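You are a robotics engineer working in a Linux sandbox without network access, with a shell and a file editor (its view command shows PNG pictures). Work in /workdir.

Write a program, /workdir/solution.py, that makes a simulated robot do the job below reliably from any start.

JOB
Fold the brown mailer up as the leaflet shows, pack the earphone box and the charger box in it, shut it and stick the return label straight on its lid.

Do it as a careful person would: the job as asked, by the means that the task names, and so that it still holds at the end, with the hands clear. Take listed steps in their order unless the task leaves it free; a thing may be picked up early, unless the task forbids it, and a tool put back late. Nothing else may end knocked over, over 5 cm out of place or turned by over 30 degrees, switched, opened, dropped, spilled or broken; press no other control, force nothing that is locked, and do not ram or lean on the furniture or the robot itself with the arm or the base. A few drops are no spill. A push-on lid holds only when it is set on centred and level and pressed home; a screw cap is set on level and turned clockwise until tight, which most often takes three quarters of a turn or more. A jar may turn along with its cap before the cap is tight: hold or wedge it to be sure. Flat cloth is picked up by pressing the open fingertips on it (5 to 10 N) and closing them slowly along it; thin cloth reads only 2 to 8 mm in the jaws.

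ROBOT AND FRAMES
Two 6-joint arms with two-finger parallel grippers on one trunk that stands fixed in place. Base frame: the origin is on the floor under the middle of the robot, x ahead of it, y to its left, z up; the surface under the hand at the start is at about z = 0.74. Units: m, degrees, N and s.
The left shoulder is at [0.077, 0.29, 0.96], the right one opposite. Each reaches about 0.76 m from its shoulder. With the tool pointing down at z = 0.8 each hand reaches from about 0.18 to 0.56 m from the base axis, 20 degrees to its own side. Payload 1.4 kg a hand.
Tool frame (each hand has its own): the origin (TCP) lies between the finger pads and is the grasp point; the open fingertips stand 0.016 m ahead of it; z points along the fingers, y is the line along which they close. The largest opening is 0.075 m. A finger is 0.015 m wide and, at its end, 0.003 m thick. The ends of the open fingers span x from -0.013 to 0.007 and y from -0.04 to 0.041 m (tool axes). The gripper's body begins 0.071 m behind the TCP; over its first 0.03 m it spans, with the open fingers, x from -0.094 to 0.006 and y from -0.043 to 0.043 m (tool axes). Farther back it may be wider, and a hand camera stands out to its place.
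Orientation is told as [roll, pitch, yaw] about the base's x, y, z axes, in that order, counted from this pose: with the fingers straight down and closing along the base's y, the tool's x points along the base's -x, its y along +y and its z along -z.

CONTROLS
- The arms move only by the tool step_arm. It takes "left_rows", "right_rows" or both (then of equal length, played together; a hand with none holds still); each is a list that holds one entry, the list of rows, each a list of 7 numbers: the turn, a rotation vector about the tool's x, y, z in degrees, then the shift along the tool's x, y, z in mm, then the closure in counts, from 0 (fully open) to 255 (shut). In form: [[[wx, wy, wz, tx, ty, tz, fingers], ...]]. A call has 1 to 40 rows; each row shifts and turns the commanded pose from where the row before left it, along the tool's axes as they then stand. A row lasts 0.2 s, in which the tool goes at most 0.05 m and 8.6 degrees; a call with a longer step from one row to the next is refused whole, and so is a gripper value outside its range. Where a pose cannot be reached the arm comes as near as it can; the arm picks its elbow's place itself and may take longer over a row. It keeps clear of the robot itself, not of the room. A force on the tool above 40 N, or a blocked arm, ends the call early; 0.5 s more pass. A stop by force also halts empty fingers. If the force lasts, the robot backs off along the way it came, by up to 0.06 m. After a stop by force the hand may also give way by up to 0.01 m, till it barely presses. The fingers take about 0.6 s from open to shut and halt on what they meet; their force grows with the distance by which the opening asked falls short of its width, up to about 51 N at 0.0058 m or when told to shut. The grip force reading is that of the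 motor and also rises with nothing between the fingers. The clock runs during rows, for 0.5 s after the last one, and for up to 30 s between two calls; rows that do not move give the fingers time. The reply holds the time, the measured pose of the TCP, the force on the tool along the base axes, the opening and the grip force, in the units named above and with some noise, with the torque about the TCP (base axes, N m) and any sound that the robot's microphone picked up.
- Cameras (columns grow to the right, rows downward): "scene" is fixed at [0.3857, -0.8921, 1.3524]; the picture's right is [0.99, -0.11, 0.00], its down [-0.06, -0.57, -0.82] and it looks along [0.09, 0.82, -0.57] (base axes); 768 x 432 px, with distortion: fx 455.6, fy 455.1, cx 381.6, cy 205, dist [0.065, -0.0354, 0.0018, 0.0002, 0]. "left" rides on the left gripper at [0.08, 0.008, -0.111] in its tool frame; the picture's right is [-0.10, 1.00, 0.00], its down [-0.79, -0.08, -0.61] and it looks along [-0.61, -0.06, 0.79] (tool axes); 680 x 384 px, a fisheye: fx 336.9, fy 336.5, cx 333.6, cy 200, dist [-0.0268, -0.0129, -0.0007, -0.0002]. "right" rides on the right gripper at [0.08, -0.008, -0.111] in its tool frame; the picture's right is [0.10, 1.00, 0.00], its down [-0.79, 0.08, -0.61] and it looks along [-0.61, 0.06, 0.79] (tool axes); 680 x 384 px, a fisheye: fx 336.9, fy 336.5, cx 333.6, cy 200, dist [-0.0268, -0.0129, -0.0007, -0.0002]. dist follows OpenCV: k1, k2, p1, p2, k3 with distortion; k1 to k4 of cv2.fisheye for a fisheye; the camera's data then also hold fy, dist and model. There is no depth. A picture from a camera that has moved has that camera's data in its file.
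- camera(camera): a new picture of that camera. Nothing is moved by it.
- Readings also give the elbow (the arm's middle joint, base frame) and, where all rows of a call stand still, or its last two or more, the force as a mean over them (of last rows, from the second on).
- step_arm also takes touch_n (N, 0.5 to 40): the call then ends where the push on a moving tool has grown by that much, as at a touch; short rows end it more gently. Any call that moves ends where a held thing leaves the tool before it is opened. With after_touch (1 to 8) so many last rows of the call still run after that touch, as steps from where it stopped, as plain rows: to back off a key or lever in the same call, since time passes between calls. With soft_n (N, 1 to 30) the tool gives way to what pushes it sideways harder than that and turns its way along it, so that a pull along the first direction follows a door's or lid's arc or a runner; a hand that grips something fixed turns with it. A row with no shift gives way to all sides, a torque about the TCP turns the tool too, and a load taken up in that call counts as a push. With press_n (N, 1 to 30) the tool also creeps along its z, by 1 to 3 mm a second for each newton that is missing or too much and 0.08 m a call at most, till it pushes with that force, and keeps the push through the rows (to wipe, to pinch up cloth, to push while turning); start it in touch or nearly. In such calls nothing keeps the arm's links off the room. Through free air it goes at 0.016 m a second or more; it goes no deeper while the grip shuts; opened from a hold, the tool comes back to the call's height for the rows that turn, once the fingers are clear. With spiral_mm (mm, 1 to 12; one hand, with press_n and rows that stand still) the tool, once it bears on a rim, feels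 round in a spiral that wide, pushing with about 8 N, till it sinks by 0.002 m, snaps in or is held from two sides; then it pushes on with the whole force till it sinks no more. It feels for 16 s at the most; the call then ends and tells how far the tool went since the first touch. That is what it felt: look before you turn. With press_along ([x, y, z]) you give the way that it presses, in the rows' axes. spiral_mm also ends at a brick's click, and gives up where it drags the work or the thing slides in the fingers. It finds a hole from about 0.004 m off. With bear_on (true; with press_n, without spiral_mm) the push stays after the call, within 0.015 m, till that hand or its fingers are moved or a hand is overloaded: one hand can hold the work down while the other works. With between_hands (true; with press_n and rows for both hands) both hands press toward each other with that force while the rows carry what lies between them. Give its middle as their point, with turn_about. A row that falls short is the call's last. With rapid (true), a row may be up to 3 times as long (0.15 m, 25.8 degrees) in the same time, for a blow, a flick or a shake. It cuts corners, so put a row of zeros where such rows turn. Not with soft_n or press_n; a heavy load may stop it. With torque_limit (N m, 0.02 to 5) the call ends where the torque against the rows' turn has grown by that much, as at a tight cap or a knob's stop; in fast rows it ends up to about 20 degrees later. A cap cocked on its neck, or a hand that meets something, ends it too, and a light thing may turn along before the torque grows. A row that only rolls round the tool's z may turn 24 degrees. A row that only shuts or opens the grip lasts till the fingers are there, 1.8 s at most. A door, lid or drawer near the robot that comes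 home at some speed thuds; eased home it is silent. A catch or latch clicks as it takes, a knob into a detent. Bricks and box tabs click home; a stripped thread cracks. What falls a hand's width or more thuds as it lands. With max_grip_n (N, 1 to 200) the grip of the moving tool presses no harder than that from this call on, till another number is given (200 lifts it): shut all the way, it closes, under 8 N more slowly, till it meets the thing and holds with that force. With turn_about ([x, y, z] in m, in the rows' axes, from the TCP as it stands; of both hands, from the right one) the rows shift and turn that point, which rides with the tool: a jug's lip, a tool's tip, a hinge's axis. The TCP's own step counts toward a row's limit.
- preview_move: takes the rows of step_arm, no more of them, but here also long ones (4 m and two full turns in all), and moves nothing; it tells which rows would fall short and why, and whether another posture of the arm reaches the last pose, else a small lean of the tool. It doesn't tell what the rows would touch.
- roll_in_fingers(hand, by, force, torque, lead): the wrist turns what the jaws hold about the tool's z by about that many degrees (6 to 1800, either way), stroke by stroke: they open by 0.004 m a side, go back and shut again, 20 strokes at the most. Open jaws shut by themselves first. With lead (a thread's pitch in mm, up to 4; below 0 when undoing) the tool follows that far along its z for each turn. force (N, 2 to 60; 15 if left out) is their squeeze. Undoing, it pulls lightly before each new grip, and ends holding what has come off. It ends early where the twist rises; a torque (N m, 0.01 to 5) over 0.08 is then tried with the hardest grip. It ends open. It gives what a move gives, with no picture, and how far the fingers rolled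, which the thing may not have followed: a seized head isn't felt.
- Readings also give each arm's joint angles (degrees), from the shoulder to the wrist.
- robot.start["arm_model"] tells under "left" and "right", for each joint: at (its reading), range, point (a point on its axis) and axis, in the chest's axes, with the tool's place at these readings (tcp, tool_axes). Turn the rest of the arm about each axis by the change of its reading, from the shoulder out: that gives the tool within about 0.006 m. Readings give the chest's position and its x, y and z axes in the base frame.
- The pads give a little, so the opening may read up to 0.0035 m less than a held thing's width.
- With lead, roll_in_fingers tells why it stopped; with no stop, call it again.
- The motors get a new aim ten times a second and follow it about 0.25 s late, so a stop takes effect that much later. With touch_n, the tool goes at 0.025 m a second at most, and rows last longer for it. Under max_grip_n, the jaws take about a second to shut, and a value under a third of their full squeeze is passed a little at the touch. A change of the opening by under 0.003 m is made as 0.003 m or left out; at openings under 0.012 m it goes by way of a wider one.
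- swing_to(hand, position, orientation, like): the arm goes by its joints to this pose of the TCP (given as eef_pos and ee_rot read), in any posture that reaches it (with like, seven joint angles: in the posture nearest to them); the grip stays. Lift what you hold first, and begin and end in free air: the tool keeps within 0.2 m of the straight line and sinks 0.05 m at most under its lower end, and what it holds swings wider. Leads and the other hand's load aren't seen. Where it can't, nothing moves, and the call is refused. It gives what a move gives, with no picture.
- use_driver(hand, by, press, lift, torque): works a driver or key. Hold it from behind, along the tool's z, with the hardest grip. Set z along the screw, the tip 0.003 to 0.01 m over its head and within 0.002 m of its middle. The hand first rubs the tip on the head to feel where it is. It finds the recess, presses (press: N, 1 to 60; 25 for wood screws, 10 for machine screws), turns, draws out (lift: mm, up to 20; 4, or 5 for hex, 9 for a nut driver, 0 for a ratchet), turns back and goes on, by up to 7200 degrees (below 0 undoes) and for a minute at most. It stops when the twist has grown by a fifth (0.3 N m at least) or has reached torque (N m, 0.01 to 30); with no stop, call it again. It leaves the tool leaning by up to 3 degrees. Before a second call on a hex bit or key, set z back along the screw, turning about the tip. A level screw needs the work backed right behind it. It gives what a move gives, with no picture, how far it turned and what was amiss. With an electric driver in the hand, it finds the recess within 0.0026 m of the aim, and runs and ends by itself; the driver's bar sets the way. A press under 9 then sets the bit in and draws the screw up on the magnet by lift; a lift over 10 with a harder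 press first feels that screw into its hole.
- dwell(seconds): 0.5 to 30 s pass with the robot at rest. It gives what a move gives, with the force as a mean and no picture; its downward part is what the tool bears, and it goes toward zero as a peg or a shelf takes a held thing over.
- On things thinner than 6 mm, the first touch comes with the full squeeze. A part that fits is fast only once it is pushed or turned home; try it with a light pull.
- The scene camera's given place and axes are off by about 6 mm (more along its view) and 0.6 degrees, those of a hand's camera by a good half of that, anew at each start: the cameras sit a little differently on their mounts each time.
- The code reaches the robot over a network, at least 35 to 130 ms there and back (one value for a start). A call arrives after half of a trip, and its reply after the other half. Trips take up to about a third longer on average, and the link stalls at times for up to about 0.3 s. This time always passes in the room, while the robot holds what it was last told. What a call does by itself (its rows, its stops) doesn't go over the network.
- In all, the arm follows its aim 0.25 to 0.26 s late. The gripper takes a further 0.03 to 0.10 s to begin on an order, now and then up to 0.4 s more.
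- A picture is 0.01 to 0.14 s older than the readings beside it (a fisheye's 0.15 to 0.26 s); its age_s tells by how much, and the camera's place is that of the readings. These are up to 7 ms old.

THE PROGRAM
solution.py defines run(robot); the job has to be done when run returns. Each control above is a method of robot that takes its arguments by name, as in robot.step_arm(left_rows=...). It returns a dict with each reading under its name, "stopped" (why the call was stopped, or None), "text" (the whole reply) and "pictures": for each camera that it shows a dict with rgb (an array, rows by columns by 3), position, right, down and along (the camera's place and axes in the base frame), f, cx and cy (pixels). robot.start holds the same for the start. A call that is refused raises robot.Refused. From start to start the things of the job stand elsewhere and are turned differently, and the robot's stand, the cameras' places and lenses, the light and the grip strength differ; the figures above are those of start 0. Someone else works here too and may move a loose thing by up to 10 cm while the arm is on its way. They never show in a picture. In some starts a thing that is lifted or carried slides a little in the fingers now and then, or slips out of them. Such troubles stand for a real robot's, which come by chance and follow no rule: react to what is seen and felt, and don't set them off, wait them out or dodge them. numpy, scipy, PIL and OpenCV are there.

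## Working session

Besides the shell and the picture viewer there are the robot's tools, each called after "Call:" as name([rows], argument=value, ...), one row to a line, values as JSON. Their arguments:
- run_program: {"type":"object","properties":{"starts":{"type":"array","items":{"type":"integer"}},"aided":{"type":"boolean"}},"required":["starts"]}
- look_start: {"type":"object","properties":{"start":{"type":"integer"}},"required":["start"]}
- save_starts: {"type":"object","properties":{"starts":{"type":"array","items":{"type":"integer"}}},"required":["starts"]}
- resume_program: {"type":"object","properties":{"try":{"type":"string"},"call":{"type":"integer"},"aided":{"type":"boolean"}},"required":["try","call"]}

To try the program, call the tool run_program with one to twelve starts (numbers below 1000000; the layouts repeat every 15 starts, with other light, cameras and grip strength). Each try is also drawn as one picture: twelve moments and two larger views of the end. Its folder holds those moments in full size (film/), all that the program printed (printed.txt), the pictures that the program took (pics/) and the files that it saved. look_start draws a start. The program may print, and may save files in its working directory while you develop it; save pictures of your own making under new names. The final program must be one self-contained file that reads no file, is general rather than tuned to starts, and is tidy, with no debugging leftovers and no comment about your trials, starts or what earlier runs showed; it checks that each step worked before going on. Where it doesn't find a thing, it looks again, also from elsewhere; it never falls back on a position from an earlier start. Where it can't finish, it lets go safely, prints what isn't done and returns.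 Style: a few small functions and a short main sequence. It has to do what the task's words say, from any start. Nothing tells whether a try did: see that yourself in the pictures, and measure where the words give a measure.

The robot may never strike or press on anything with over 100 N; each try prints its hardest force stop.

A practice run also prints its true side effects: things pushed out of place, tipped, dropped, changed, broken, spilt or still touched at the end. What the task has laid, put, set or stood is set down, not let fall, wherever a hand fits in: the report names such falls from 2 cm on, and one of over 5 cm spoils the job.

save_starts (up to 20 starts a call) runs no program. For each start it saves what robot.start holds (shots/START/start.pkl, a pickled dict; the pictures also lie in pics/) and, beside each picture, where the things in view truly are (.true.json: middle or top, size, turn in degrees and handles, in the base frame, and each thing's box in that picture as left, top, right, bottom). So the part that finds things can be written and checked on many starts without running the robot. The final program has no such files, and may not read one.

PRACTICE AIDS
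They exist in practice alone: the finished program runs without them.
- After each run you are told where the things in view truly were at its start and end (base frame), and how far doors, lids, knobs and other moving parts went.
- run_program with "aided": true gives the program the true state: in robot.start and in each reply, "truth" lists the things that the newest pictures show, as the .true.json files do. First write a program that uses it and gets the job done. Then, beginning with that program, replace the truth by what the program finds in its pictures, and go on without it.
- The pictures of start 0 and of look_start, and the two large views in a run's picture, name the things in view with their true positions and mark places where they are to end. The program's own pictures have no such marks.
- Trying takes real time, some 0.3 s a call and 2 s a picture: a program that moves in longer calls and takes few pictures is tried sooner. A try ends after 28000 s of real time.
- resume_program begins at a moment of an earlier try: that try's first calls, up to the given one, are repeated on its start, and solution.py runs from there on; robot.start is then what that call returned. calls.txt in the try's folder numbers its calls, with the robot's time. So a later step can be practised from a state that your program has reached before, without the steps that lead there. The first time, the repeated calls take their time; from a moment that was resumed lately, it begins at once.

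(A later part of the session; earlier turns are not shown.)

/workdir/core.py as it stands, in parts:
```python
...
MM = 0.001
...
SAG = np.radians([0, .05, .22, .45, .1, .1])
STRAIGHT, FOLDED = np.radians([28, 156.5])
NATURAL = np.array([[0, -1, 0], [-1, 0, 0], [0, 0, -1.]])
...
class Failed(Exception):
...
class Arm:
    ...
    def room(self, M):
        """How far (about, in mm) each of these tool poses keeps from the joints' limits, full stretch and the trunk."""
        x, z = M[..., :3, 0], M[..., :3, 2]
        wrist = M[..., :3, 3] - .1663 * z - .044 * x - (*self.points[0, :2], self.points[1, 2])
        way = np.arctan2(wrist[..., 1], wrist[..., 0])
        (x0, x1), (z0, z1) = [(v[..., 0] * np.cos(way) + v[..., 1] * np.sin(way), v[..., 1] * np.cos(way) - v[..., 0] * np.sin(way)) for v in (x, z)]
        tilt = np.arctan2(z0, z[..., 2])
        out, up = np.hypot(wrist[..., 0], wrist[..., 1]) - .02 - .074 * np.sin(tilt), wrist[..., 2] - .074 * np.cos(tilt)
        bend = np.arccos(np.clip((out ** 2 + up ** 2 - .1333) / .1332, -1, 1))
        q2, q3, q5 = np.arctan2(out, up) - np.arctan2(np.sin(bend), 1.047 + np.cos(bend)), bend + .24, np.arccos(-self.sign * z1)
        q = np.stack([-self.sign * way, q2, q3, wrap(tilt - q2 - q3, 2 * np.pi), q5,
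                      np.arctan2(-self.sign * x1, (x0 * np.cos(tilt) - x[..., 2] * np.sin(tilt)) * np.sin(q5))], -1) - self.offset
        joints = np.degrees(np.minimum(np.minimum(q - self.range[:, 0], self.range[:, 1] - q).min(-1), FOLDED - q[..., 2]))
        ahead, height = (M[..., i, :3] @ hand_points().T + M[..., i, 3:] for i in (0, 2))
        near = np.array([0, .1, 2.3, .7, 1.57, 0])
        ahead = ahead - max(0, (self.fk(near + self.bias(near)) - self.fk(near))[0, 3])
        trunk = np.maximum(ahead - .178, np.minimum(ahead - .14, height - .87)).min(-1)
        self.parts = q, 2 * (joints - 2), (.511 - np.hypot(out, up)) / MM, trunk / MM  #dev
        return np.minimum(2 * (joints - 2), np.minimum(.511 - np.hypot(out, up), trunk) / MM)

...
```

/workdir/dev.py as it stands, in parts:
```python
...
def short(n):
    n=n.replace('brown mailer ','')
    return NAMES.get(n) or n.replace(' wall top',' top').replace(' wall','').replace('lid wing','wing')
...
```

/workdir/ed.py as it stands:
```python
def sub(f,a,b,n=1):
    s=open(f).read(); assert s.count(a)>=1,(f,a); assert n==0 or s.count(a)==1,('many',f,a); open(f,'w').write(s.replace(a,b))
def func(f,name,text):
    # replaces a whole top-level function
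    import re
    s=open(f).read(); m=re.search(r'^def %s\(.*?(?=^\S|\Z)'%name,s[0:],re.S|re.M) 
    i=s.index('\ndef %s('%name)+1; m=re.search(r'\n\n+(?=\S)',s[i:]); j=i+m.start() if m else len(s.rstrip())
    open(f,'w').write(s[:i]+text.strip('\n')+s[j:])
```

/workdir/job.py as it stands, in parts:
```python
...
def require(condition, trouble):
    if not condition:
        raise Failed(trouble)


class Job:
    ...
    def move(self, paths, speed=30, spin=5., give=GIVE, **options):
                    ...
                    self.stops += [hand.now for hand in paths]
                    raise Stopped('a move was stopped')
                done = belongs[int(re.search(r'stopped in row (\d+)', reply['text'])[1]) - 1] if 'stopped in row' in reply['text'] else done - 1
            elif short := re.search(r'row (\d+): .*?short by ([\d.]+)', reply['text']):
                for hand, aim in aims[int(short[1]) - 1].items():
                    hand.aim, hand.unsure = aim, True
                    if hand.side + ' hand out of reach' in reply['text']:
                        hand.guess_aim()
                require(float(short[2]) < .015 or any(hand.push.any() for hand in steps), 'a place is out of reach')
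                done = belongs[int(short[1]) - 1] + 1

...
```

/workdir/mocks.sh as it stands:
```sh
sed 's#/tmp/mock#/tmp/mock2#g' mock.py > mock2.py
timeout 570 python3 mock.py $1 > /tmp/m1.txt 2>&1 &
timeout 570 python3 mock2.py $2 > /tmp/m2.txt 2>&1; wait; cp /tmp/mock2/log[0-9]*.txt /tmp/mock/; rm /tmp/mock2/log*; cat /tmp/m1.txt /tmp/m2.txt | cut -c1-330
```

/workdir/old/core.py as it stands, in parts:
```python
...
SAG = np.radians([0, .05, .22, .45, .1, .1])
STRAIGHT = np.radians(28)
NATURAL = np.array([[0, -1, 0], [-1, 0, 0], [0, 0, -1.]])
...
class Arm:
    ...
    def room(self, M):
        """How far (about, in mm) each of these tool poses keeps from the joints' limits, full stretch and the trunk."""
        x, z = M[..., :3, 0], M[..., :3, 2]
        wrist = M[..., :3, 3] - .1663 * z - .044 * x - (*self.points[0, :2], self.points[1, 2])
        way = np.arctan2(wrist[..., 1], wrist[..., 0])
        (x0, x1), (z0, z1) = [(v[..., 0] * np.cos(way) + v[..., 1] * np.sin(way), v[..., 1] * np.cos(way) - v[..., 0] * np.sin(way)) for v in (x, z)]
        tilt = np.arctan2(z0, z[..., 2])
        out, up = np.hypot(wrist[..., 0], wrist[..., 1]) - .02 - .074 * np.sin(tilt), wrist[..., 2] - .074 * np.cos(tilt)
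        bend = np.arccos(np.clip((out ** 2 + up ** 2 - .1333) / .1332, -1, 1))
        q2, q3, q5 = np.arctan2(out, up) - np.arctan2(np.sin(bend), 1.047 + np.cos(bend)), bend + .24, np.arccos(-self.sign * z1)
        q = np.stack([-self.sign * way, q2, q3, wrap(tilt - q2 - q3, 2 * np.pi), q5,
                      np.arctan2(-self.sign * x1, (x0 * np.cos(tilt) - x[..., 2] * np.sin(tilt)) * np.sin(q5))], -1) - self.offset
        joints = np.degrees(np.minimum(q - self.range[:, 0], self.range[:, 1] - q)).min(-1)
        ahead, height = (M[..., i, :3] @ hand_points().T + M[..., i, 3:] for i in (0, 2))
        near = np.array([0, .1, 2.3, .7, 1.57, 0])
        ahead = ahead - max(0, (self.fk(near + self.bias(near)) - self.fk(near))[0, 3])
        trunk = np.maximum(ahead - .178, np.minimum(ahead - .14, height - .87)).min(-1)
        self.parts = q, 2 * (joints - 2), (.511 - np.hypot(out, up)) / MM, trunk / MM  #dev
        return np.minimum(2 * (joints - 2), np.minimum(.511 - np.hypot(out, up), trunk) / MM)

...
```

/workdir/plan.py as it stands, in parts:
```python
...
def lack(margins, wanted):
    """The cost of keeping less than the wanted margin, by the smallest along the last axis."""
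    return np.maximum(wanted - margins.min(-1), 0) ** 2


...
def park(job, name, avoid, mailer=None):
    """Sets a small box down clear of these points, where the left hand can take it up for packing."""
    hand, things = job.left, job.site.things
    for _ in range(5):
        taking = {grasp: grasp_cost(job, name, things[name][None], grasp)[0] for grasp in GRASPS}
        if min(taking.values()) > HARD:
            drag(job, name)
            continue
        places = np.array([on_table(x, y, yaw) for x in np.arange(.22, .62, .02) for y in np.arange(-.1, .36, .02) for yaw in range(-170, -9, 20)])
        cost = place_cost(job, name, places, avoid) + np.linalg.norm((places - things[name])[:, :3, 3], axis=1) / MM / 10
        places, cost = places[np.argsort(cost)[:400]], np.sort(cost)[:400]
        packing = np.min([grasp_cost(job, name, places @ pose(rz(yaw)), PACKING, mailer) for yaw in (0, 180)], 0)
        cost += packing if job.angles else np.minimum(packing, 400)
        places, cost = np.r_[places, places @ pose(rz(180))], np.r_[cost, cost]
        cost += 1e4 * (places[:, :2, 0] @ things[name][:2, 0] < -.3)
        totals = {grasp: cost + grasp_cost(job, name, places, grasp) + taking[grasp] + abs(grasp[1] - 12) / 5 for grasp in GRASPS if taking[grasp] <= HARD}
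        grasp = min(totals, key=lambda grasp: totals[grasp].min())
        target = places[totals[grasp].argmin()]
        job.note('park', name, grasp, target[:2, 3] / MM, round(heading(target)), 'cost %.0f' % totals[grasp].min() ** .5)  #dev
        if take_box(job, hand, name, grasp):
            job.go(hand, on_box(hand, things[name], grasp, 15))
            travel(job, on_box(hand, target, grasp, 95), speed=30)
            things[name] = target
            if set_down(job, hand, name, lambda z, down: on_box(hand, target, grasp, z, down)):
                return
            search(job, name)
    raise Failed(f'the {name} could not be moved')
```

```bash
cd /workdir && cat > /tmp/e.py <<'E'
from ed import *
sub('core.py',"""        joints = np.degrees(np.minimum(np.minimum(q - self.range[:, 0], self.range[:, 1] - q).min(-1), FOLDED - q[..., 2]))
""","""        joints = np.degrees(np.minimum(q - self.range[:, 0], self.range[:, 1] - q)).min(-1)
""")
sub('core.py',"STRAIGHT, FOLDED = np.radians([28, 156.5])","STRAIGHT = np.radians(28)")
sub('job.py',"""                require(float(short[2]) < .015 or any(hand.push.any() for hand in steps), 'a place is out of reach')
""","""                if float(short[2]) > .015 and not any(hand.push.any() for hand in steps):
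                    self.stops += [hand.now for hand in paths]
                    raise Failed('a place is out of reach')
""")
sub('plan.py',"""        cost += packing if job.angles else np.minimum(packing, 400)
""","""        cost += (packing if job.angles else np.minimum(packing, 400)) + lack(places[:, :1, 3] / MM, 270) / 20
""")
E
PYTHONPATH=. python3 /tmp/e.py; time sh mocks.sh "6" "9"; cat solution.py; cat sm.sh
```

```text
6 t 658 calls 509 real 48 
9 t 656 calls 499 real 46 
import os; os.environ['OMP_NUM_THREADS']=os.environ['OPENBLAS_NUM_THREADS']='1'
import sys; sys.path.insert(0,'/workdir')
import dev
def run(robot):
    dev.steps(dev.begin(robot),None,tries=3)
# summary of a run's logs
for d in runs/$1_*; do echo "$d: $(grep -c . $d/log.txt) lines, last done: $(grep DONE $d/log.txt | tail -1 | cut -c9-70)"; grep "FAILED\|Traceback\|Error" $d/log.txt | cut -c1-170; done
real	0m48.813s
user	1m32.112s
sys	0m1.420s
```

Call:
run_program(starts=[1008,1009,1012,1014,1000,1001,1002,1003], aided=false)

```text
start 1008: the program ran to its end; ended at 799 s after 538 calls; force stops 0; side effects: none; picture: runs/085_start1008/film.png
truly, at the start (base frame, m): brown mailer middle [0.429, -0.144, 0.741], turned -165.0 degrees; earphone box middle [0.317, 0.134, 0.749], turned 61.0 degrees; brown mailer inside top [0.43, -0.148, 0.743], turned -165.0 degrees; charger box middle [0.433, 0.066, 0.75], turned 119.0 degrees; return label middle [0.537, 0.072, 0.815], turned -86.0 degrees; brown mailer right outer wall middle [0.306, -0.177, 0.741], turned to -0.0 degrees (shut 90.0, open 0.0); brown mailer right wall top middle [0.271, -0.186, 0.741], turned to -0.0 degrees (shut 90.0, open 0.0); brown mailer right inner wall middle [0.236,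 -0.195, 0.741], turned to -0.0 degrees (shut 90.0, open 0.0); brown mailer right front ear middle [0.295, -0.088, 0.741], turned to -0.0 degrees (shut 90.0, open 0.0); brown mailer right back ear middle [0.341, -0.259, 0.741], turned to 0.0 degrees (shut 90.0, open 0.0); brown mailer front wall middle [0.406, -0.058, 0.741], turned to 0.0 degrees (shut 90.0, open 0.0); brown mailer back wall middle [0.452, -0.231, 0.741], turned to -0.0 degrees (shut 90.0, open 0.0); brown mailer right lid wing middle [0.372, -0.344, 0.741], turned to 0.0 degrees (shut 90.0, open 0.0); brown mailer lid middle [0.475, -0.317, 0.741], turned to -0.0 degrees (shut 90.0, open 0.0); brown mailer left front ear middle [0.518, -0.029, 0.741], turned to -0.0 degrees (shut 90.0, open 0.0); brown mailer left outer wall middle [0.552, -0.112, 0.741], turned to -0.0 degrees (shut 90.0, open 0.0)
truly, at the end (base frame, m): brown mailer middle [0.4, -0.07, 0.741], turned -99.0 degrees; earphone box middle [0.401, -0.097, 0.752], turned -9.0 degrees; return label middle [0.397, -0.095, 0.808], turned -98.0 degrees; brown mailer right wall top middle [0.386, -0.16, 0.809], turned to 80.9 degrees (shut 90.0, open 0.0); brown mailer right outer wall middle [0.386, -0.163, 0.775], turned to 89.7 degrees (shut 90.0, open 0.0); brown mailer right lid wing middle [0.39, -0.146, 0.782], turned to 103.1 degrees (shut 90.0, open 0.0); brown mailer lid middle [0.4, -0.071, 0.806], turned to 91.5 degrees (shut 90.0, open 0.0); brown mailer front wall middle [0.344, -0.062, 0.775], turned to 89.4 degrees (shut 90.0, open 0.0); brown mailer tuck flap middle [0.347, -0.062, 0.774], turned to 88.1 degrees (shut 90.0, open 0.0); brown mailer back wall middle [0.455, -0.079, 0.775], turned to 90.9 degrees (shut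 90.0, open 0.0); brown mailer left wall top middle [0.413, 0.019, 0.809], turned to 81.8 degrees (shut 90.0, open 0.0); green day flag middle [0.632, 0.343, 0.77], turned -90.0 degrees; orange day flag middle [0.632, 0.405, 0.77], turned -90.0 degrees; brown mailer left outer wall middle [0.414, 0.022, 0.775], turned to 89.6 degrees (shut 90.0, open 0.0); brown mailer left inner wall middle [0.413, 0.015, 0.777], turned to 97.5 degrees (shut 90.0, open 0.0); brown mailer left lid wing middle [0.413, 0.006, 0.782], turned to 99.1 degrees (shut 90.0, open 0.0)
truly, parts that move: brown mailer right outer wall turns from 90 (shut) to 0 (open) degrees: -0 at the start, -0.1 to 90.4 on the way, 89.7 at the end; brown mailer right wall top turns from 90 (shut) to 0 (open) degrees: -0 at the start, -0 to 99.6 on the way, 80.9 at the end; brown mailer right inner wall turns from 90 (shut) to 0 (open) degrees: -0 at the start, -0 to 106.7 on the way, 98.4 at the end; brown mailer right front ear turns from 90 (shut) to 0 (open) degrees: -0 at the start, -63.3 to 172 on the way, 89.5 at the end; brown mailer right back ear turns from 90 (shut) to 0 (open) degrees: 0 at the start, -17.7 to 155.7 on the way, 89.5 at the end; brown mailer front wall turns from 90 (shut) to 0 (open) degrees: 0 at the start, 0 to 160 on the way, 89.4 at the end; brown mailer back wall turns from 90 (shut) to 0 (open) degrees: -0 at the start, -0 to 145.5 on the way, 90.9 at the end; brown mailer right lid wing turns from 90 (shut) to 0 (open) degrees: 0 at the start, -1 to 172 on the way, 103.1 at the end

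start 1009: the program ran to its end; ended at 768 s after 508 calls; force stops 0; side effects: none; picture: runs/085_start1009/film.png
truly, at the start (base frame, m): brown mailer middle [0.382, -0.039, 0.741], turned -83.0 degrees; earphone box middle [0.483, 0.298, 0.749], turned 139.0 degrees; brown mailer inside top [0.386, -0.039, 0.743], turned -83.0 degrees; charger box middle [0.584, 0.175, 0.75], turned -110.0 degrees; return label middle [0.659, 0.264, 0.815], turned -93.0 degrees; brown mailer left inner wall middle [0.359, 0.16, 0.741], turned to 0.0 degrees (shut 90.0, open 0.0); brown mailer left wall top middle [0.363, 0.124, 0.741], turned to 0.0 degrees (shut 90.0, open 0.0); brown mailer left outer wall middle [0.367, 0.087, 0.741], turned to -0.0 degrees (shut 90.0, open 0.0); brown mailer front wall middle [0.293, -0.05, 0.741], turned to -0.0 degrees (shut 90.0, open 0.0); brown mailer left front ear middle [0.28, 0.065, 0.741], turned to -0.0 degrees (shut 90.0, open 0.0); brown mailer right front ear middle [0.307, -0.164, 0.741], turned to -0.0 degrees (shut 90.0, open 0.0); brown mailer left back ear middle [0.457, 0.085, 0.741], turned to 0.0 degrees (shut 90.0, open 0.0); brown mailer right outer wall middle [0.396, -0.165, 0.741], turned to -0.0 degrees (shut 90.0, open 0.0); brown mailer right wall top middle [0.4, -0.202, 0.741], turned to 0.0 degrees (shut 90.0, open 0.0); brown mailer back wall middle [0.471, -0.029, 0.741], turned to -0.0 degrees (shut 90.0, open 0.0); brown mailer right inner wall middle [0.405, -0.238, 0.741], turned to 0.0 degrees (shut 90.0, open 0.0)
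truly, at the end (base frame, m): brown mailer middle [0.406, -0.088, 0.741], turned -102.0 degrees; return label middle [0.403, -0.114, 0.808], turned -103.0 degrees; brown mailer right wall top middle [0.387, -0.176, 0.809], turned to 81.0 degrees (shut 90.0, open 0.0); brown mailer right outer wall middle [0.386, -0.179, 0.775], turned to 89.7 degrees (shut 90.0, open 0.0); brown mailer right inner wall middle [0.388, -0.172, 0.777], turned to 98.3 degrees (shut 90.0, open 0.0); brown mailer right lid wing middle [0.391, -0.163, 0.782], turned to 102.9 degrees (shut 90.0, open 0.0); brown mailer lid middle [0.407, -0.088, 0.806], turned to 91.4 degrees (shut 90.0, open 0.0); brown mailer front wall middle [0.351, -0.076, 0.775], turned to 89.4 degrees (shut 90.0, open 0.0); brown mailer tuck flap middle [0.354, -0.076, 0.774], turned to 88.2 degrees (shut 90.0, open 0.0); brown mailer back wall middle [0.461, -0.1, 0.775], turned to 91.0 degrees (shut 90.0, open 0.0); brown mailer left wall top middle [0.425, 0.0, 0.809], turned to 80.8 degrees (shut 90.0, open 0.0); brown mailer left front ear middle [0.394, 0.007, 0.774], turned to 89.5 degrees (shut 90.0, open 0.0); brown mailer left outer wall middle [0.426, 0.003, 0.775], turned to 89.7 degrees (shut 90.0, open 0.0); brown mailer left inner wall middle [0.425, -0.004, 0.777], turned to 98.6 degrees (shut 90.0, open 0.0); brown mailer left lid wing middle [0.424, -0.012, 0.782], turned to 99.2 degrees (shut 90.0, open 0.0); green day flag middle [0.682, 0.443, 0.77], turned -90.0 degrees
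truly, parts that move: brown mailer left inner wall turns from 90 (shut) to 0 (open) degrees: 0 at the start, 0 to 111.2 on the way, 98.6 at the end; brown mailer left wall top turns from 90 (shut) to 0 (open) degrees: 0 at the start, -0.6 to 99.3 on the way, 80.8 at the end; brown mailer left outer wall turns from 90 (shut) to 0 (open) degrees: -0 at the start, -1 to 90.4 on the way, 89.7 at the end; brown mailer front wall turns from 90 (shut) to 0 (open) degrees: -0 at the start, -0 to 158.8 on the way, 89.4 at the end; brown mailer left front ear turns from 90 (shut) to 0 (open) degrees: -0 at the start, -59.8 to 171.9 on the way, 89.5 at the end; brown mailer right front ear turns from 90 (shut) to 0 (open) degrees: -0 at the start, -59.8 to 171.7 on the way, 89.5 at the end; brown mailer left back ear turns from 90 (shut) to 0 (open) degrees: 0 at the start, -17.9 to 136.9 on the way, 89.5 at the end; brown mailer right outer wall turns from 90 (shut) to 0 (open) degrees: -0 at the start, -0.1 to 90.4 on the way, 89.7 at the end

start 1012: the program ran to its end; ended at 670 s after 410 calls; force stops 0; side effects: charger box was let fall 4 cm into its place; picture: runs/085_start1012/film.png
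truly, at the start (base frame, m): brown mailer middle [0.441, -0.231, 0.741], turned -48.0 degrees; earphone box middle [0.361, 0.089, 0.749], turned -93.0 degrees; brown mailer inside top [0.444, -0.228, 0.743], turned -48.0 degrees; charger box middle [0.452, 0.084, 0.75], turned 148.0 degrees; return label middle [0.624, 0.099, 0.815], turned -120.0 degrees; brown mailer left front ear middle [0.298, -0.204, 0.741], turned to -0.0 degrees (shut 90.0, open 0.0); brown mailer front wall middle [0.374, -0.291, 0.741], turned to 0.0 degrees (shut 90.0, open 0.0); brown mailer left outer wall middle [0.356, -0.136, 0.741], turned to -0.0 degrees (shut 90.0, open 0.0); brown mailer left wall top middle [0.331, -0.109, 0.741], turned to -0.0 degrees (shut 90.0, open 0.0); brown mailer left inner wall middle [0.307, -0.082, 0.741], turned to 0.0 degrees (shut 90.0, open 0.0); brown mailer left back ear middle [0.43, -0.086, 0.741], turned to 0.0 degrees (shut 90.0, open 0.0); brown mailer back wall middle [0.508, -0.17, 0.741], turned to -0.0 degrees (shut 90.0, open 0.0); brown mailer right front ear middle [0.451, -0.376, 0.741], turned to -0.0 degrees (shut 90.0, open 0.0); brown mailer right outer wall middle [0.525, -0.325, 0.741], turned to -0.0 degrees (shut 90.0, open 0.0); brown mailer right wall top middle [0.55, -0.353, 0.741], turned to 0.0 degrees (shut 90.0, open 0.0); brown mailer right back ear middle [0.583, -0.257, 0.741], turned to 0.0 degrees (shut 90.0, open 0.0)
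truly, at the end (base frame, m): brown mailer middle [0.51, -0.353, 0.741], turned -63.0 degrees; earphone box middle [0.524, -0.371, 0.752], turned 26.0 degrees; charger box middle [0.413, -0.263, 0.75], turned -156.0 degrees; return label middle [0.624, 0.099, 0.815], turned -120.0 degrees; brown mailer right wall top middle [0.551, -0.433, 0.809], turned to 80.9 degrees (shut 90.0, open 0.0); brown mailer front wall middle [0.459, -0.379, 0.775], turned to 89.4 degrees (shut 90.0, open 0.0); brown mailer right outer wall middle [0.552, -0.436, 0.775], turned to 89.6 degrees (shut 90.0, open 0.0); brown mailer right inner wall middle [0.549, -0.43, 0.777], turned to 98.4 degrees (shut 90.0, open 0.0); brown mailer right lid wing middle [0.609, -0.422, 0.863], turned to -0.0 degrees (shut 90.0, open 0.0); brown mailer tuck flap middle [0.561, -0.327, 0.948], turned to 0.1 degrees (shut 90.0, open 0.0); brown mailer lid middle [0.561, -0.327, 0.863], turned to -0.0 degrees (shut 90.0, open 0.0); orange day flag middle [0.682, 0.355, 0.77], turned -90.0 degrees; green day flag middle [0.682, 0.293, 0.77], turned -90.0 degrees; brown mailer left front ear middle [0.44, -0.287, 0.774], turned to 89.5 degrees (shut 90.0, open 0.0); purple day flag middle [0.682, 0.417, 0.77], turned -90.0 degrees; brown mailer left wall top middle [0.469, -0.273, 0.809], turned to 84.9 degrees (shut 90.0, open 0.0)
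truly, parts that move: brown mailer left front ear turns from 90 (shut) to 0 (open) degrees: -0 at the start, -69 to 164.2 on the way, 89.5 at the end; brown mailer front wall turns from 90 (shut) to 0 (open) degrees: 0 at the start, -0.1 to 161.5 on the way, 89.4 at the end; brown mailer left outer wall turns from 90 (shut) to 0 (open) degrees: -0 at the start, -0.7 to 90.4 on the way, 89.6 at the end; brown mailer left wall top turns from 90 (shut) to 0 (open) degrees: -0 at the start, -0.5 to 99.2 on the way, 84.9 at the end; brown mailer left inner wall turns from 90 (shut) to 0 (open) degrees: 0 at the start, 0 to 110.7 on the way, 94.4 at the end; brown mailer left back ear turns from 90 (shut) to 0 (open) degrees: 0 at the start, -19.6 to 144.5 on the way, 89.5 at the end; brown mailer back wall turns from 90 (shut) to 0 (open) degrees: -0 at the start, -0 to 146.3 on the way, 89.6 at the end; brown mailer right front ear turns from 90 (shut) to 0 (open) degrees: -0 at the start, -69 to 172 on the way, 89.5 at the end
gave up: pack the charger box the side wall is not held

start 1014: the program ran to its end; ended at 645 s after 400 calls; force stops 0; side effects: none; picture: runs/085_start1014/film.png
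truly, at the start (base frame, m): brown mailer middle [0.342, -0.126, 0.741], turned -66.0 degrees; earphone box middle [0.225, 0.214, 0.749], turned -97.0 degrees; brown mailer inside top [0.345, -0.125, 0.743], turned -66.0 degrees; charger box middle [0.412, 0.144, 0.75], turned -121.0 degrees; return label middle [0.518, 0.157, 0.815], turned -102.0 degrees; brown mailer front wall middle [0.26, -0.163, 0.741], turned to 0.0 degrees (shut 90.0, open 0.0); brown mailer left inner wall middle [0.259, 0.056, 0.741], turned to 0.0 degrees (shut 90.0, open 0.0); brown mailer left outer wall middle [0.289, -0.011, 0.741], turned to -0.0 degrees (shut 90.0, open 0.0); brown mailer left wall top middle [0.274, 0.023, 0.741], turned to 0.0 degrees (shut 90.0, open 0.0); brown mailer left front ear middle [0.213, -0.058, 0.741], turned to -0.0 degrees (shut 90.0, open 0.0); brown mailer back wall middle [0.424, -0.089, 0.741], turned to -0.0 degrees (shut 90.0, open 0.0); brown mailer left back ear middle [0.375, 0.015, 0.741], turned to 0.0 degrees (shut 90.0, open 0.0); brown mailer right outer wall middle [0.394, -0.242, 0.741], turned to -0.0 degrees (shut 90.0, open 0.0); brown mailer right front ear middle [0.308, -0.268, 0.741], turned to -0.0 degrees (shut 90.0, open 0.0); brown mailer left lid wing middle [0.46, 0.045, 0.741], turned to 0.0 degrees (shut 90.0, open 0.0); brown mailer right back ear middle [0.47, -0.194, 0.741], turned to 0.0 degrees (shut 90.0, open 0.0)
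truly, at the end (base frame, m): brown mailer middle [0.371, -0.095, 0.741], turned -71.0 degrees; earphone box middle [0.29, 0.178, 0.749], turned -59.0 degrees; brown mailer inside top [0.375, -0.093, 0.743], turned -71.0 degrees; charger box middle [0.426, 0.239, 0.75], turned 179.0 degrees; return label middle [0.518, 0.157, 0.815], turned -102.0 degrees; brown mailer right inner wall middle [0.423, -0.245, 0.782], turned to 6.4 degrees (shut 90.0, open 0.0); brown mailer right front ear middle [0.371, -0.193, 0.774], turned to 83.3 degrees (shut 90.0, open 0.0); brown mailer right lid wing middle [0.463, -0.176, 0.863], turned to 0.3 degrees (shut 90.0, open 0.0); brown mailer right wall top middle [0.423, -0.247, 0.746], turned to 87.0 degrees (shut 90.0, open 0.0); green day flag middle [0.532, 0.343, 0.77], turned -90.0 degrees; brown mailer right outer wall middle [0.413, -0.215, 0.742], turned to 0.4 degrees (shut 90.0, open 0.0); orange day flag middle [0.532, 0.405, 0.77], turned -90.0 degrees; brown mailer right back ear middle [0.435, -0.177, 0.774], turned to 71.0 degrees (shut 90.0, open 0.0); brown mailer front wall middle [0.317, -0.113, 0.775], turned to 88.7 degrees (shut 90.0, open 0.0); purple day flag middle [0.532, 0.467, 0.77], turned -90.0 degrees; brown mailer left lid wing middle [0.394, 0.026, 0.863], turned to -0.6 degrees (shut 90.0, open 0.0)
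truly, parts that move: brown mailer front wall turns from 90 (shut) to 0 (open) degrees: 0 at the start, 0 to 162.7 on the way, 88.7 at the end; brown mailer left inner wall turns from 90 (shut) to 0 (open) degrees: 0 at the start, 0 to 108.6 on the way, 97.8 at the end; brown mailer left outer wall turns from 90 (shut) to 0 (open) degrees: -0 at the start, -0.5 to 90.4 on the way, 89.6 at the end; brown mailer left wall top turns from 90 (shut) to 0 (open) degrees: 0 at the start, -0.6 to 99.3 on the way, 81.5 at the end; brown mailer left front ear turns from 90 (shut) to 0 (open) degrees: -0 at the start, -75.3 to 163.3 on the way, 89.5 at the end; brown mailer back wall turns from 90 (shut) to 0 (open) degrees: -0 at the start, -0 to 146.3 on the way, 88.2 at the end; brown mailer left back ear turns from 90 (shut) to 0 (open) degrees: 0 at the start, -19.5 to 139.9 on the way, 89.5 at the end; brown mailer right outer wall turns from 90 (shut) to 0 (open) degrees: -0 at the start, -1.7 to 26.1 on the way, 0.4 at the end
gave up: fold the right side the right side has not rolled over

start 1000: the program ran to its end; ended at 735 s after 496 calls; force stops 0; side effects: none; picture: runs/085_start1000/film.png
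truly, at the start (base frame, m): brown mailer middle [0.415, -0.157, 0.741], turned -68.0 degrees; earphone box middle [0.44, 0.178, 0.749], turned 146.0 degrees; brown mailer inside top [0.419, -0.156, 0.743], turned -68.0 degrees; charger box middle [0.324, 0.158, 0.75], turned -137.0 degrees; return label middle [0.598, 0.109, 0.815], turned -95.0 degrees; brown mailer front wall middle [0.332, -0.19, 0.741], turned to 0.0 degrees (shut 90.0, open 0.0); brown mailer left front ear middle [0.29, -0.083, 0.741], turned to -0.0 degrees (shut 90.0, open 0.0); brown mailer right front ear middle [0.375, -0.297, 0.741], turned to -0.0 degrees (shut 90.0, open 0.0); brown mailer left outer wall middle [0.368, -0.039, 0.741], turned to -0.0 degrees (shut 90.0, open 0.0); brown mailer right outer wall middle [0.462, -0.275, 0.741], turned to -0.0 degrees (shut 90.0, open 0.0); brown mailer back wall middle [0.499, -0.124, 0.741], turned to -0.0 degrees (shut 90.0, open 0.0); brown mailer left wall top middle [0.354, -0.005, 0.741], turned to 0.0 degrees (shut 90.0, open 0.0); brown mailer right wall top middle [0.476, -0.309, 0.741], turned to 0.0 degrees (shut 90.0, open 0.0); brown mailer left back ear middle [0.455, -0.017, 0.741], turned to 0.0 degrees (shut 90.0, open 0.0); brown mailer right back ear middle [0.54, -0.231, 0.741], turned to 0.0 degrees (shut 90.0, open 0.0); brown mailer left inner wall middle [0.341, 0.029, 0.741], turned to 0.0 degrees (shut 90.0, open 0.0)
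truly, at the end (base frame, m): brown mailer middle [0.406, -0.079, 0.741], turned -106.0 degrees; return label middle [0.406, -0.09, 0.808], turned -105.0 degrees; brown mailer right wall top middle [0.382, -0.165, 0.809], turned to 80.7 degrees (shut 90.0, open 0.0); brown mailer right outer wall middle [0.381, -0.169, 0.775], turned to 89.7 degrees (shut 90.0, open 0.0); brown mailer right inner wall middle [0.383, -0.162, 0.777], turned to 98.6 degrees (shut 90.0, open 0.0); brown mailer right lid wing middle [0.387, -0.153, 0.782], turned to 103.1 degrees (shut 90.0, open 0.0); brown mailer lid middle [0.407, -0.079, 0.806], turned to 91.4 degrees (shut 90.0, open 0.0); brown mailer front wall middle [0.352, -0.063, 0.775], turned to 89.4 degrees (shut 90.0, open 0.0); brown mailer tuck flap middle [0.355, -0.064, 0.774], turned to 88.2 degrees (shut 90.0, open 0.0); brown mailer back wall middle [0.46, -0.094, 0.775], turned to 91.0 degrees (shut 90.0, open 0.0); green day flag middle [0.632, 0.393, 0.77], turned -90.0 degrees; brown mailer left wall top middle [0.431, 0.008, 0.809], turned to 81.3 degrees (shut 90.0, open 0.0); brown mailer left outer wall middle [0.432, 0.011, 0.775], turned to 89.6 degrees (shut 90.0, open 0.0); orange day flag middle [0.632, 0.455, 0.77], turned -90.0 degrees; brown mailer left inner wall middle [0.43, 0.005, 0.777], turned to 98.0 degrees (shut 90.0, open 0.0); brown mailer left lid wing middle [0.429, -0.004, 0.782], turned to 99.4 degrees (shut 90.0, open 0.0)
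truly, parts that move: brown mailer front wall turns from 90 (shut) to 0 (open) degrees: 0 at the start, 0 to 158.3 on the way, 89.4 at the end; brown mailer left front ear turns from 90 (shut) to 0 (open) degrees: -0 at the start, -58.1 to 166.5 on the way, 89.5 at the end; brown mailer right front ear turns from 90 (shut) to 0 (open) degrees: -0 at the start, -58.1 to 170.4 on the way, 89.5 at the end; brown mailer left outer wall turns from 90 (shut) to 0 (open) degrees: -0 at the start, -0.1 to 90.4 on the way, 89.6 at the end; brown mailer right outer wall turns from 90 (shut) to 0 (open) degrees: -0 at the start, -0.1 to 90.4 on the way, 89.7 at the end; brown mailer back wall turns from 90 (shut) to 0 (open) degrees: -0 at the start, -0 to 145.8 on the way, 91 at the end; brown mailer left wall top turns from 90 (shut) to 0 (open) degrees: 0 at the start, -0.5 to 99.5 on the way, 81.3 at the end; brown mailer right wall top turns from 90 (shut) to 0 (open) degrees: 0 at the start, 0 to 99.6 on the way, 80.7 at the end

start 1001: the program ran to its end; ended at 795 s after 539 calls; force stops 0; side effects: none; picture: runs/085_start1001/film.png
truly, at the start (base frame, m): brown mailer middle [0.47, -0.292, 0.741], turned -104.0 degrees; earphone box middle [0.393, -0.038, 0.749], turned 127.0 degrees; brown mailer inside top [0.474, -0.293, 0.743], turned -104.0 degrees; charger box middle [0.489, 0.068, 0.75], turned -168.0 degrees; return label middle [0.656, -0.058, 0.815], turned -83.0 degrees; brown mailer front wall middle [0.383, -0.271, 0.741], turned to 0.0 degrees (shut 90.0, open 0.0); brown mailer left front ear middle [0.411, -0.159, 0.741], turned to -0.0 degrees (shut 90.0, open 0.0); brown mailer right front ear middle [0.356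, -0.383, 0.741], turned to -0.0 degrees (shut 90.0, open 0.0); brown mailer left outer wall middle [0.5, -0.169, 0.741], turned to -0.0 degrees (shut 90.0, open 0.0); brown mailer left wall top middle [0.509, -0.133, 0.741], turned to 0.0 degrees (shut 90.0, open 0.0); brown mailer right outer wall middle [0.44, -0.416, 0.741], turned to -0.0 degrees (shut 90.0, open 0.0); brown mailer left inner wall middle [0.518, -0.098, 0.741], turned to 0.0 degrees (shut 90.0, open 0.0); brown mailer right wall top middle [0.431, -0.451, 0.741], turned to 0.0 degrees (shut 90.0, open 0.0); brown mailer back wall middle [0.558, -0.314, 0.741], turned to -0.0 degrees (shut 90.0, open 0.0); brown mailer left back ear middle [0.584, -0.202, 0.741], turned to 0.0 degrees (shut 90.0, open 0.0); brown mailer right inner wall middle [0.422, -0.487, 0.741], turned to 0.0 degrees (shut 90.0, open 0.0)
truly, at the end (base frame, m): brown mailer middle [0.4, -0.085, 0.741], turned -105.0 degrees; earphone box middle [0.398, -0.112, 0.752], turned 166.0 degrees; return label middle [0.393, -0.105, 0.808], turned -105.0 degrees; brown mailer right wall top middle [0.376, -0.172, 0.809], turned to 80.7 degrees (shut 90.0, open 0.0); brown mailer right outer wall middle [0.376, -0.175, 0.775], turned to 89.7 degrees (shut 90.0, open 0.0); brown mailer right inner wall middle [0.377, -0.168, 0.777], turned to 98.6 degrees (shut 90.0, open 0.0); brown mailer right lid wing middle [0.382, -0.159, 0.782], turned to 103.1 degrees (shut 90.0, open 0.0); brown mailer lid middle [0.401, -0.085, 0.806], turned to 91.5 degrees (shut 90.0, open 0.0); brown mailer front wall middle [0.346, -0.07, 0.775], turned to 89.4 degrees (shut 90.0, open 0.0); brown mailer tuck flap middle [0.348, -0.071, 0.774], turned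 to 88.1 degrees (shut 90.0, open 0.0); brown mailer back wall middle [0.454, -0.1, 0.775], turned to 90.9 degrees (shut 90.0, open 0.0); brown mailer left wall top middle [0.424, 0.002, 0.809], turned to 81.7 degrees (shut 90.0, open 0.0); brown mailer left outer wall middle [0.425, 0.005, 0.775], turned to 89.6 degrees (shut 90.0, open 0.0); brown mailer left inner wall middle [0.423, -0.002, 0.777], turned to 97.6 degrees (shut 90.0, open 0.0); brown mailer left lid wing middle [0.423, -0.01, 0.782], turned to 99.0 degrees (shut 90.0, open 0.0); orange day flag middle [0.682, 0.305, 0.77], turned -90.0 degrees
truly, parts that move: brown mailer front wall turns from 90 (shut) to 0 (open) degrees: 0 at the start, -0.1 to 160.4 on the way, 89.4 at the end; brown mailer left front ear turns from 90 (shut) to 0 (open) degrees: -0 at the start, -64.4 to 165.1 on the way, 89.5 at the end; brown mailer right front ear turns from 90 (shut) to 0 (open) degrees: -0 at the start, -64.4 to 172 on the way, 89.5 at the end; brown mailer left outer wall turns from 90 (shut) to 0 (open) degrees: -0 at the start, -0.3 to 90.4 on the way, 89.6 at the end; brown mailer left wall top turns from 90 (shut) to 0 (open) degrees: 0 at the start, -0.6 to 99.6 on the way, 81.7 at the end; brown mailer right outer wall turns from 90 (shut) to 0 (open) degrees: -0 at the start, -0.1 to 90.4 on the way, 89.7 at the end; brown mailer left inner wall turns from 90 (shut) to 0 (open) degrees: 0 at the start, 0 to 111.1 on the way, 97.6 at the end; brown mailer right wall top turns from 90 (shut) to 0 (open) degrees: 0 at the start, -0.3 to 98.5 on the way, 80.7 at the end

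start 1002: the program ran to its end; ended at 850 s after 551 calls; force stops 0; side effects: none; picture: runs/085_start1002/film.png
truly, at the start (base frame, m): brown mailer middle [0.357, -0.269, 0.741], turned -105.0 degrees; earphone box middle [0.309, 0.036, 0.749], turned -179.0 degrees; brown mailer inside top [0.361, -0.27, 0.743], turned -105.0 degrees; charger box middle [0.291, 0.173, 0.75], turned 126.0 degrees; return label middle [0.413, 0.158, 0.815], turned -84.0 degrees; label feeder middle [0.453, 0.162, 0.777], turned -84.0 degrees; brown mailer front wall middle [0.27, -0.246, 0.741], turned to 0.0 degrees (shut 90.0, open 0.0); brown mailer left inner wall middle [0.409, -0.076, 0.741], turned to 0.0 degrees (shut 90.0, open 0.0); brown mailer right front ear middle [0.241, -0.358, 0.741], turned to -0.0 degrees (shut 90.0, open 0.0); brown mailer left front ear middle [0.301, -0.135, 0.741], turned to -0.0 degrees (shut 90.0, open 0.0); brown mailer left wall top middle [0.399, -0.111, 0.741], turned to 0.0 degrees (shut 90.0, open 0.0); brown mailer right outer wall middle [0.324, -0.392, 0.741], turned to -0.0 degrees (shut 90.0, open 0.0); brown mailer left outer wall middle [0.39, -0.147, 0.741], turned to -0.0 degrees (shut 90.0, open 0.0); brown mailer back wall middle [0.444, -0.293, 0.741], turned to -0.0 degrees (shut 90.0, open 0.0); brown mailer right wall top middle [0.314, -0.428, 0.741], turned to -0.0 degrees (shut 90.0, open 0.0); brown mailer right back ear middle [0.413, -0.403, 0.741], turned to 0.0 degrees (shut 90.0, open 0.0)
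truly, at the end (base frame, m): brown mailer middle [0.442, -0.158, 0.741], turned -105.0 degrees; return label middle [0.43, -0.181, 0.808], turned -104.0 degrees; brown mailer right wall top middle [0.418, -0.245, 0.809], turned to 81.3 degrees (shut 90.0, open 0.0); brown mailer right outer wall middle [0.417, -0.248, 0.775], turned to 89.6 degrees (shut 90.0, open 0.0); label feeder middle [0.453, 0.162, 0.777], turned -84.0 degrees; green day flag middle [0.582, 0.343, 0.77], turned -90.0 degrees; orange day flag middle [0.582, 0.405, 0.77], turned -90.0 degrees; brown mailer lid middle [0.442, -0.158, 0.806], turned to 91.5 degrees (shut 90.0, open 0.0); brown mailer front wall middle [0.387, -0.143, 0.775], turned to 89.4 degrees (shut 90.0, open 0.0); brown mailer tuck flap middle [0.39, -0.144, 0.774], turned to 88.1 degrees (shut 90.0, open 0.0); purple day flag middle [0.582, 0.467, 0.77], turned -90.0 degrees; flag stand middle [0.622, 0.405, 0.751], turned -90.0 degrees; yellow day flag middle [0.662, 0.374, 0.77], turned -90.0 degrees; red day flag middle [0.662, 0.436, 0.77], turned -90.0 degrees; brown mailer left wall top middle [0.465, -0.07, 0.809], turned to 81.1 degrees (shut 90.0, open 0.0); brown mailer left lid wing middle [0.463, -0.083, 0.782], turned to 99.6 degrees (shut 90.0, open 0.0)
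truly, parts that move: brown mailer front wall turns from 90 (shut) to 0 (open) degrees: 0 at the start, 0 to 159.2 on the way, 89.4 at the end; brown mailer left inner wall turns from 90 (shut) to 0 (open) degrees: 0 at the start, 0 to 110.2 on the way, 98.3 at the end; brown mailer right front ear turns from 90 (shut) to 0 (open) degrees: -0 at the start, -61.2 to 172 on the way, 89.5 at the end; brown mailer left front ear turns from 90 (shut) to 0 (open) degrees: -0 at the start, -61.2 to 157.9 on the way, 89.5 at the end; brown mailer left wall top turns from 90 (shut) to 0 (open) degrees: 0 at the start, -0.6 to 99.1 on the way, 81.1 at the end; brown mailer right outer wall turns from 90 (shut) to 0 (open) degrees: -0 at the start, -0.1 to 90.4 on the way, 89.6 at the end; brown mailer left outer wall turns from 90 (shut) to 0 (open) degrees: -0 at the start, -0.1 to 90.4 on the way, 89.7 at the end; brown mailer back wall turns from 90 (shut) to 0 (open) degrees: -0 at the start, -0 to 145.6 on the way, 90.9 at the end

start 1003: the program ran to its end; ended at 882 s after 566 calls; force stops 0; side effects: none; picture: runs/085_start1003/film.png
truly, at the start (base frame, m): brown mailer middle [0.267, -0.1, 0.741], turned -60.0 degrees; earphone box middle [0.33, 0.166, 0.749], turned 152.0 degrees; brown mailer inside top [0.27, -0.098, 0.743], turned -60.0 degrees; charger box middle [0.275, 0.266, 0.75], turned 148.0 degrees; return label middle [0.49, 0.195, 0.815], turned -73.0 degrees; brown mailer back wall middle [0.345, -0.055, 0.741], turned to -0.0 degrees (shut 90.0, open 0.0); brown mailer left outer wall middle [0.204, 0.011, 0.741], turned to -0.0 degrees (shut 90.0, open 0.0); brown mailer left back ear middle [0.287, 0.044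, 0.741], turned to 0.0 degrees (shut 90.0, open 0.0); brown mailer front wall middle [0.189, -0.144, 0.741], turned to 0.0 degrees (shut 90.0, open 0.0); brown mailer left wall top middle [0.186, 0.043, 0.741], turned to 0.0 degrees (shut 90.0, open 0.0); brown mailer left front ear middle [0.133, -0.043, 0.741], turned to -0.0 degrees (shut 90.0, open 0.0); brown mailer lid middle [0.422, -0.012, 0.741], turned to -0.0 degrees (shut 90.0, open 0.0); brown mailer left inner wall middle [0.168, 0.074, 0.741], turned to 0.0 degrees (shut 90.0, open 0.0); brown mailer right back ear middle [0.401, -0.156, 0.741], turned to 0.0 degrees (shut 90.0, open 0.0); brown mailer right outer wall middle [0.329, -0.21, 0.741], turned to -0.0 degrees (shut 90.0, open 0.0); brown mailer left lid wing middle [0.369, 0.081, 0.741], turned to 0.0 degrees (shut 90.0, open 0.0)
truly, at the end (base frame, m): brown mailer middle [0.382, -0.138, 0.741], turned -112.0 degrees; return label middle [0.371, -0.159, 0.808], turned -112.0 degrees; brown mailer right wall top middle [0.348, -0.221, 0.809], turned to 81.0 degrees (shut 90.0, open 0.0); brown mailer right outer wall middle [0.347, -0.224, 0.775], turned to 89.7 degrees (shut 90.0, open 0.0); brown mailer right lid wing middle [0.355, -0.209, 0.782], turned to 103.1 degrees (shut 90.0, open 0.0); green day flag middle [0.532, 0.393, 0.77], turned -90.0 degrees; label feeder middle [0.529, 0.207, 0.777], turned -73.0 degrees; orange day flag middle [0.532, 0.455, 0.77], turned -90.0 degrees; brown mailer lid middle [0.383, -0.138, 0.806], turned to 91.5 degrees (shut 90.0, open 0.0); brown mailer back wall middle [0.434, -0.159, 0.775], turned to 90.9 degrees (shut 90.0, open 0.0); purple day flag middle [0.532, 0.517, 0.77], turned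 -90.0 degrees; brown mailer tuck flap middle [0.332, -0.117, 0.774], turned to 88.1 degrees (shut 90.0, open 0.0); brown mailer front wall middle [0.33, -0.116, 0.775], turned to 89.4 degrees (shut 90.0, open 0.0); flag stand middle [0.572, 0.455, 0.751], turned -90.0 degrees; yellow day flag middle [0.612, 0.424, 0.77], turned -90.0 degrees; red day flag middle [0.612, 0.486, 0.77], turned -90.0 degrees
truly, parts that move: brown mailer back wall turns from 90 (shut) to 0 (open) degrees: -0 at the start, -0 to 146.3 on the way, 90.9 at the end; brown mailer left outer wall turns from 90 (shut) to 0 (open) degrees: -0 at the start, -0.6 to 90.4 on the way, 89.7 at the end; brown mailer left back ear turns from 90 (shut) to 0 (open) degrees: 0 at the start, -19.6 to 143 on the way, 89.5 at the end; brown mailer front wall turns from 90 (shut) to 0 (open) degrees: 0 at the start, 0 to 159 on the way, 89.4 at the end; brown mailer left wall top turns from 90 (shut) to 0 (open) degrees: 0 at the start, -0.5 to 99.2 on the way, 81.1 at the end; brown mailer left front ear turns from 90 (shut) to 0 (open) degrees: -0 at the start, -60.5 to 164 on the way, 89.5 at the end; brown mailer lid turns from 90 (shut) to 0 (open) degrees: -0 at the start, -4.3 to 91.5 on the way, 91.5 at the end; brown mailer left inner wall turns from 90 (shut) to 0 (open) degrees: 0 at the start, 0 to 111.5 on the way, 98.3 at the end
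```

```bash
cd /workdir; sh sm.sh 085; grep -n 'DONE fold the right' -A60 runs/085_start1012/log.txt | cut -c1-250
```

```text
runs/085_start1000: 176 lines, last done: 
runs/085_start1001: 204 lines, last done: 
!! FAILED 298 a place is out of reach ['fold_right_side:345', 'raise_side:265', 'move:40', 'move:147']
runs/085_start1002: 223 lines, last done: 
!! FAILED 290 a place is out of reach ['fold_right_side:345', 'raise_side:265', 'move:40', 'move:147']
runs/085_start1003: 224 lines, last done: 
runs/085_start1008: 201 lines, last done: 
runs/085_start1009: 192 lines, last done: 
runs/085_start1012: 174 lines, last done: pack the earphone box (cpu 2) resume at 330 t 545.6
!! FAILED 347 the charger box has slipped out ['pack:406', 'require:85']
!! FAILED 383 a place is out of reach ['pack:401', 'sight:251', 'go:153', 'move:40', 'move:147']
!! FAILED 402 the side wall is not held ['pack:388', 'bring_round:360', 'grip_side:314', 'require:85']
runs/085_start1014: 150 lines, last done: fold the left side (cpu 8) resume at 307 t 499.1
!! FAILED 326 the right side has not rolled over ['fold_right_side:346', 'latch_side:295', 'require:85']
!! FAILED 361 the right side has not rolled over ['fold_right_side:346', 'latch_side:295', 'require:85']
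!! FAILED 392 the right side has not rolled over ['fold_right_side:346', 'latch_side:295', 'require:85']
112:== DONE fold the right side (cpu 3) resume at 300 t 496.6
113-look 303 r  134 0.77 d [ 8.3 -0.1  3.1] box [ 404. -173.] -100  lid -3(?)
114-  304 best pose [380. -60.] -100 cost 0 now 58 room 26 @10 clear 44 support 18 free 73
115-look 309 l  208 0.80 d [8.7 1.1 0.8] box [380. -69.] -99  lid -2(?)
116-== DONE bring the mailer round (cpu 4) resume at 308 t 517.5
117-  309 pack earphone box [  0.  152.9] [480. 180.] -90
118-  309 travel cost 6 (plain 6) [209.   1. 161.] [233.  18. 135.] [257.  33. 109.]
119-  312 find earphone box 0.96 [472. 181.] -89 
120-  315 find earphone box 0.96 [473. 180.] -90 
121-gripped  317 l tip [254.9  26.3  -0. ] goal [256.2  25.8   2.3] F [-0.   0.3  2.2] op 48.8
122-  318 travel cost 11 (plain 546) [256.  26.  14.] [172. -82.  97.] [-31. -48. 100.]
123-look 322 l  131 0.87 d [-3.4 -0.4 -2. ] box [380. -65.] -99  lid -1(?)
124-  324 in hand earphone box 0.69 [-1.  -0.4  2.6] 2.4  
125-set down 325 l tip [-30.3 -19.6   3.2] goal [-31.  -17.6   6. ] F [ 1.2 -1.6  4.6] op 48.8
126-  329 packed earphone box 0.79 [28.7 25.8]  
127-== DONE pack the earphone box (cpu 2) resume at 330 t 545.6
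128-  330 pack charger box [ 0.  35.4] [360. 160.] -50
129-  330 travel cost 7 (plain 7) [-31. -46. 115.] [ 84. -59. 111.] [200. -73. 107.]
130-  333 find charger box 0.94 [359. 163.] -48 
131-  336 find charger box 0.95 [360. 163.] -49 
132-gripped  338 l tip [203.1 -71.7  -1.1] goal [202.3 -72.6   0.3] F [ 0.7 -1.   2.8] op 45.5
133-  339 travel cost 7 (plain 7) [202. -73.  12.] [117. -60.  97.] [ 31. -48. 100.]
134-  NOTE 340 560.3 ['stopped in row 5 (left hand): the held thing left the tool; the commanded pose is now the measured one']
135-DESYNC   343 l tip [ 31.9 -30.5  99.4] goal [ 31.1 -31.1  99.8] F [ 2.2 -2.3  0.5] op 0.0
136-look 345 l  156 0.91 d [-0.4 -0.9  2.3] box [380. -65.] -99  lid -1(?)
137-  347 in hand charger box 0.18 [-0.6 26.8 -3.5] 24.0  
138-!! FAILED 347 the charger box has slipped out ['pack:406', 'require:85']
139-== failure resume at 346 t 566.6
140-  347 travel cost 76 (plain 147) [ 31. -30. 100.] [ 107. -111.  215.] [202. -72.  98.]
141-set down 349 l tip [201.8 -73.2  16.8] goal [202.2 -72.3   0.9] F [-0.9 -4.7 20.2] op 0.0
142-  359 pack charger box [ 0. 34.] [360. 163.] -49
143-  359 travel cost 6 (plain 6) [ 379. -135.  211.] [ 290. -103.  159.] [202. -72. 108.]
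144-  363 find charger box 0.91 [327. 156.] -46 
145-  363 pack charger box [ 0.  17.7] [327. 156.] -46
146-  363 travel cost 2 (plain 2) [202. -72.  43.] [196. -87. 101.] [ 189. -103.  108.]
147-  366 find charger box 0.95 [327. 155.] -46 
148-  369 find charger box 0.94 [327. 154.] -47 
149-gripped  371 l tip [ 186.8 -105.     0.2] goal [ 187.6 -102.8    0.9] F [-0.3 -0.4  1.3] op 45.9
150-  372 travel cost 7 (plain 7) [ 188. -103.   13.] [109. -75.  97.] [ 31. -48. 100.]
151-  376 second guess (27, np.float64(0.15606936416184972)) (168, np.float64(0.8076923076923077)) [ 404.7 -136.3] -83.5648669110341
152-look 376 l  168 0.81 d [82.7 -6.6  1.3] box [ 405. -137.] -84  lid -2(?)
153-  379 second guess (36, np.float64(0.18556701030927836)) (181, np.float64(0.8457943925233645)) [ 430.3 -210.1] -77.73122267196638
154-look 379 l  181 0.85 d [80.7 -6.6  0.1] box [ 431. -211.] -78  lid -1(?)
155-  IK SHORT 380 11.1 [('l', array([ 59.,  66.,  31.,  56., 114.,  67.]))]
156-  382 second guess (42, np.float64(0.24)) (177, np.float64(0.7831858407079646)) [ 438. -252.] -62.84330507089008
157-look 382 l  177 0.78 d [88.7  1.4  0.2] box [ 466. -286.] -68  lid -1(?)
158-  NOTE 383 618.9 ['left hand out of reach, approached as far as the arm can: row 3 (row 3: the arm would meet the other arm; short by 0.021 m and 6.0 degrees)']
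159-  IK SHORT 383 19.8 [('l', array([ 61.,  71.,  31.,  32., 117.,  72.]))]
160-!! FAILED 383 a place is out of reach ['pack:401', 'sight:251', 'go:153', 'move:40', 'move:147']
161-== failure resume at 383 t 618.9
162-  383 travel cost 171 (plain 331) [ 29. -30. 100.] [420. -69.  98.] [452.  13.  99.]
163-  NOTE 384 620.1 ['left hand out of reach, approached as far as the arm can: row 1 (row 1: the arm would meet the other arm; short by 0.018 m and 3.0 degrees)']
164-  IK SHORT 393 11.0 [('l', array([ 60.,  67.,  31.,  47., 123.,  76.]))]
165-DESYNC   395 l tip [ 91.6  -5.5 100.7] goal [ 82.3  -5.8 112.1] F [ 4.1 -0.6 -0.6] op 23.7
166-look 397 l  150 0.82 d [72.4  6.5 11.2] box [ 508. -355.] -61  
167-  IK SHORT 398 19.2 [('l', array([ 61.,  73.,  31.,  20., 124.,  73.]))]
168-look 400 l  129 0.95 d [-2.   2.3  2.5] box [ 506. -357.] -61  
169-  IK SHORT 401 37.5 [('l', array([ 61.,  81.,  31.,  14., 122.,  70.]))]
170-  IK SHORT 402 35.2 [('l', array([ 61.,  81.,  31.,  17., 123.,  71.]))]
171-!! FAILED 402 the side wall is not held ['pack:388', 'bring_round:360', 'grip_side:314', 'require:85']
172-== failure resume at 402 t 654.8
```

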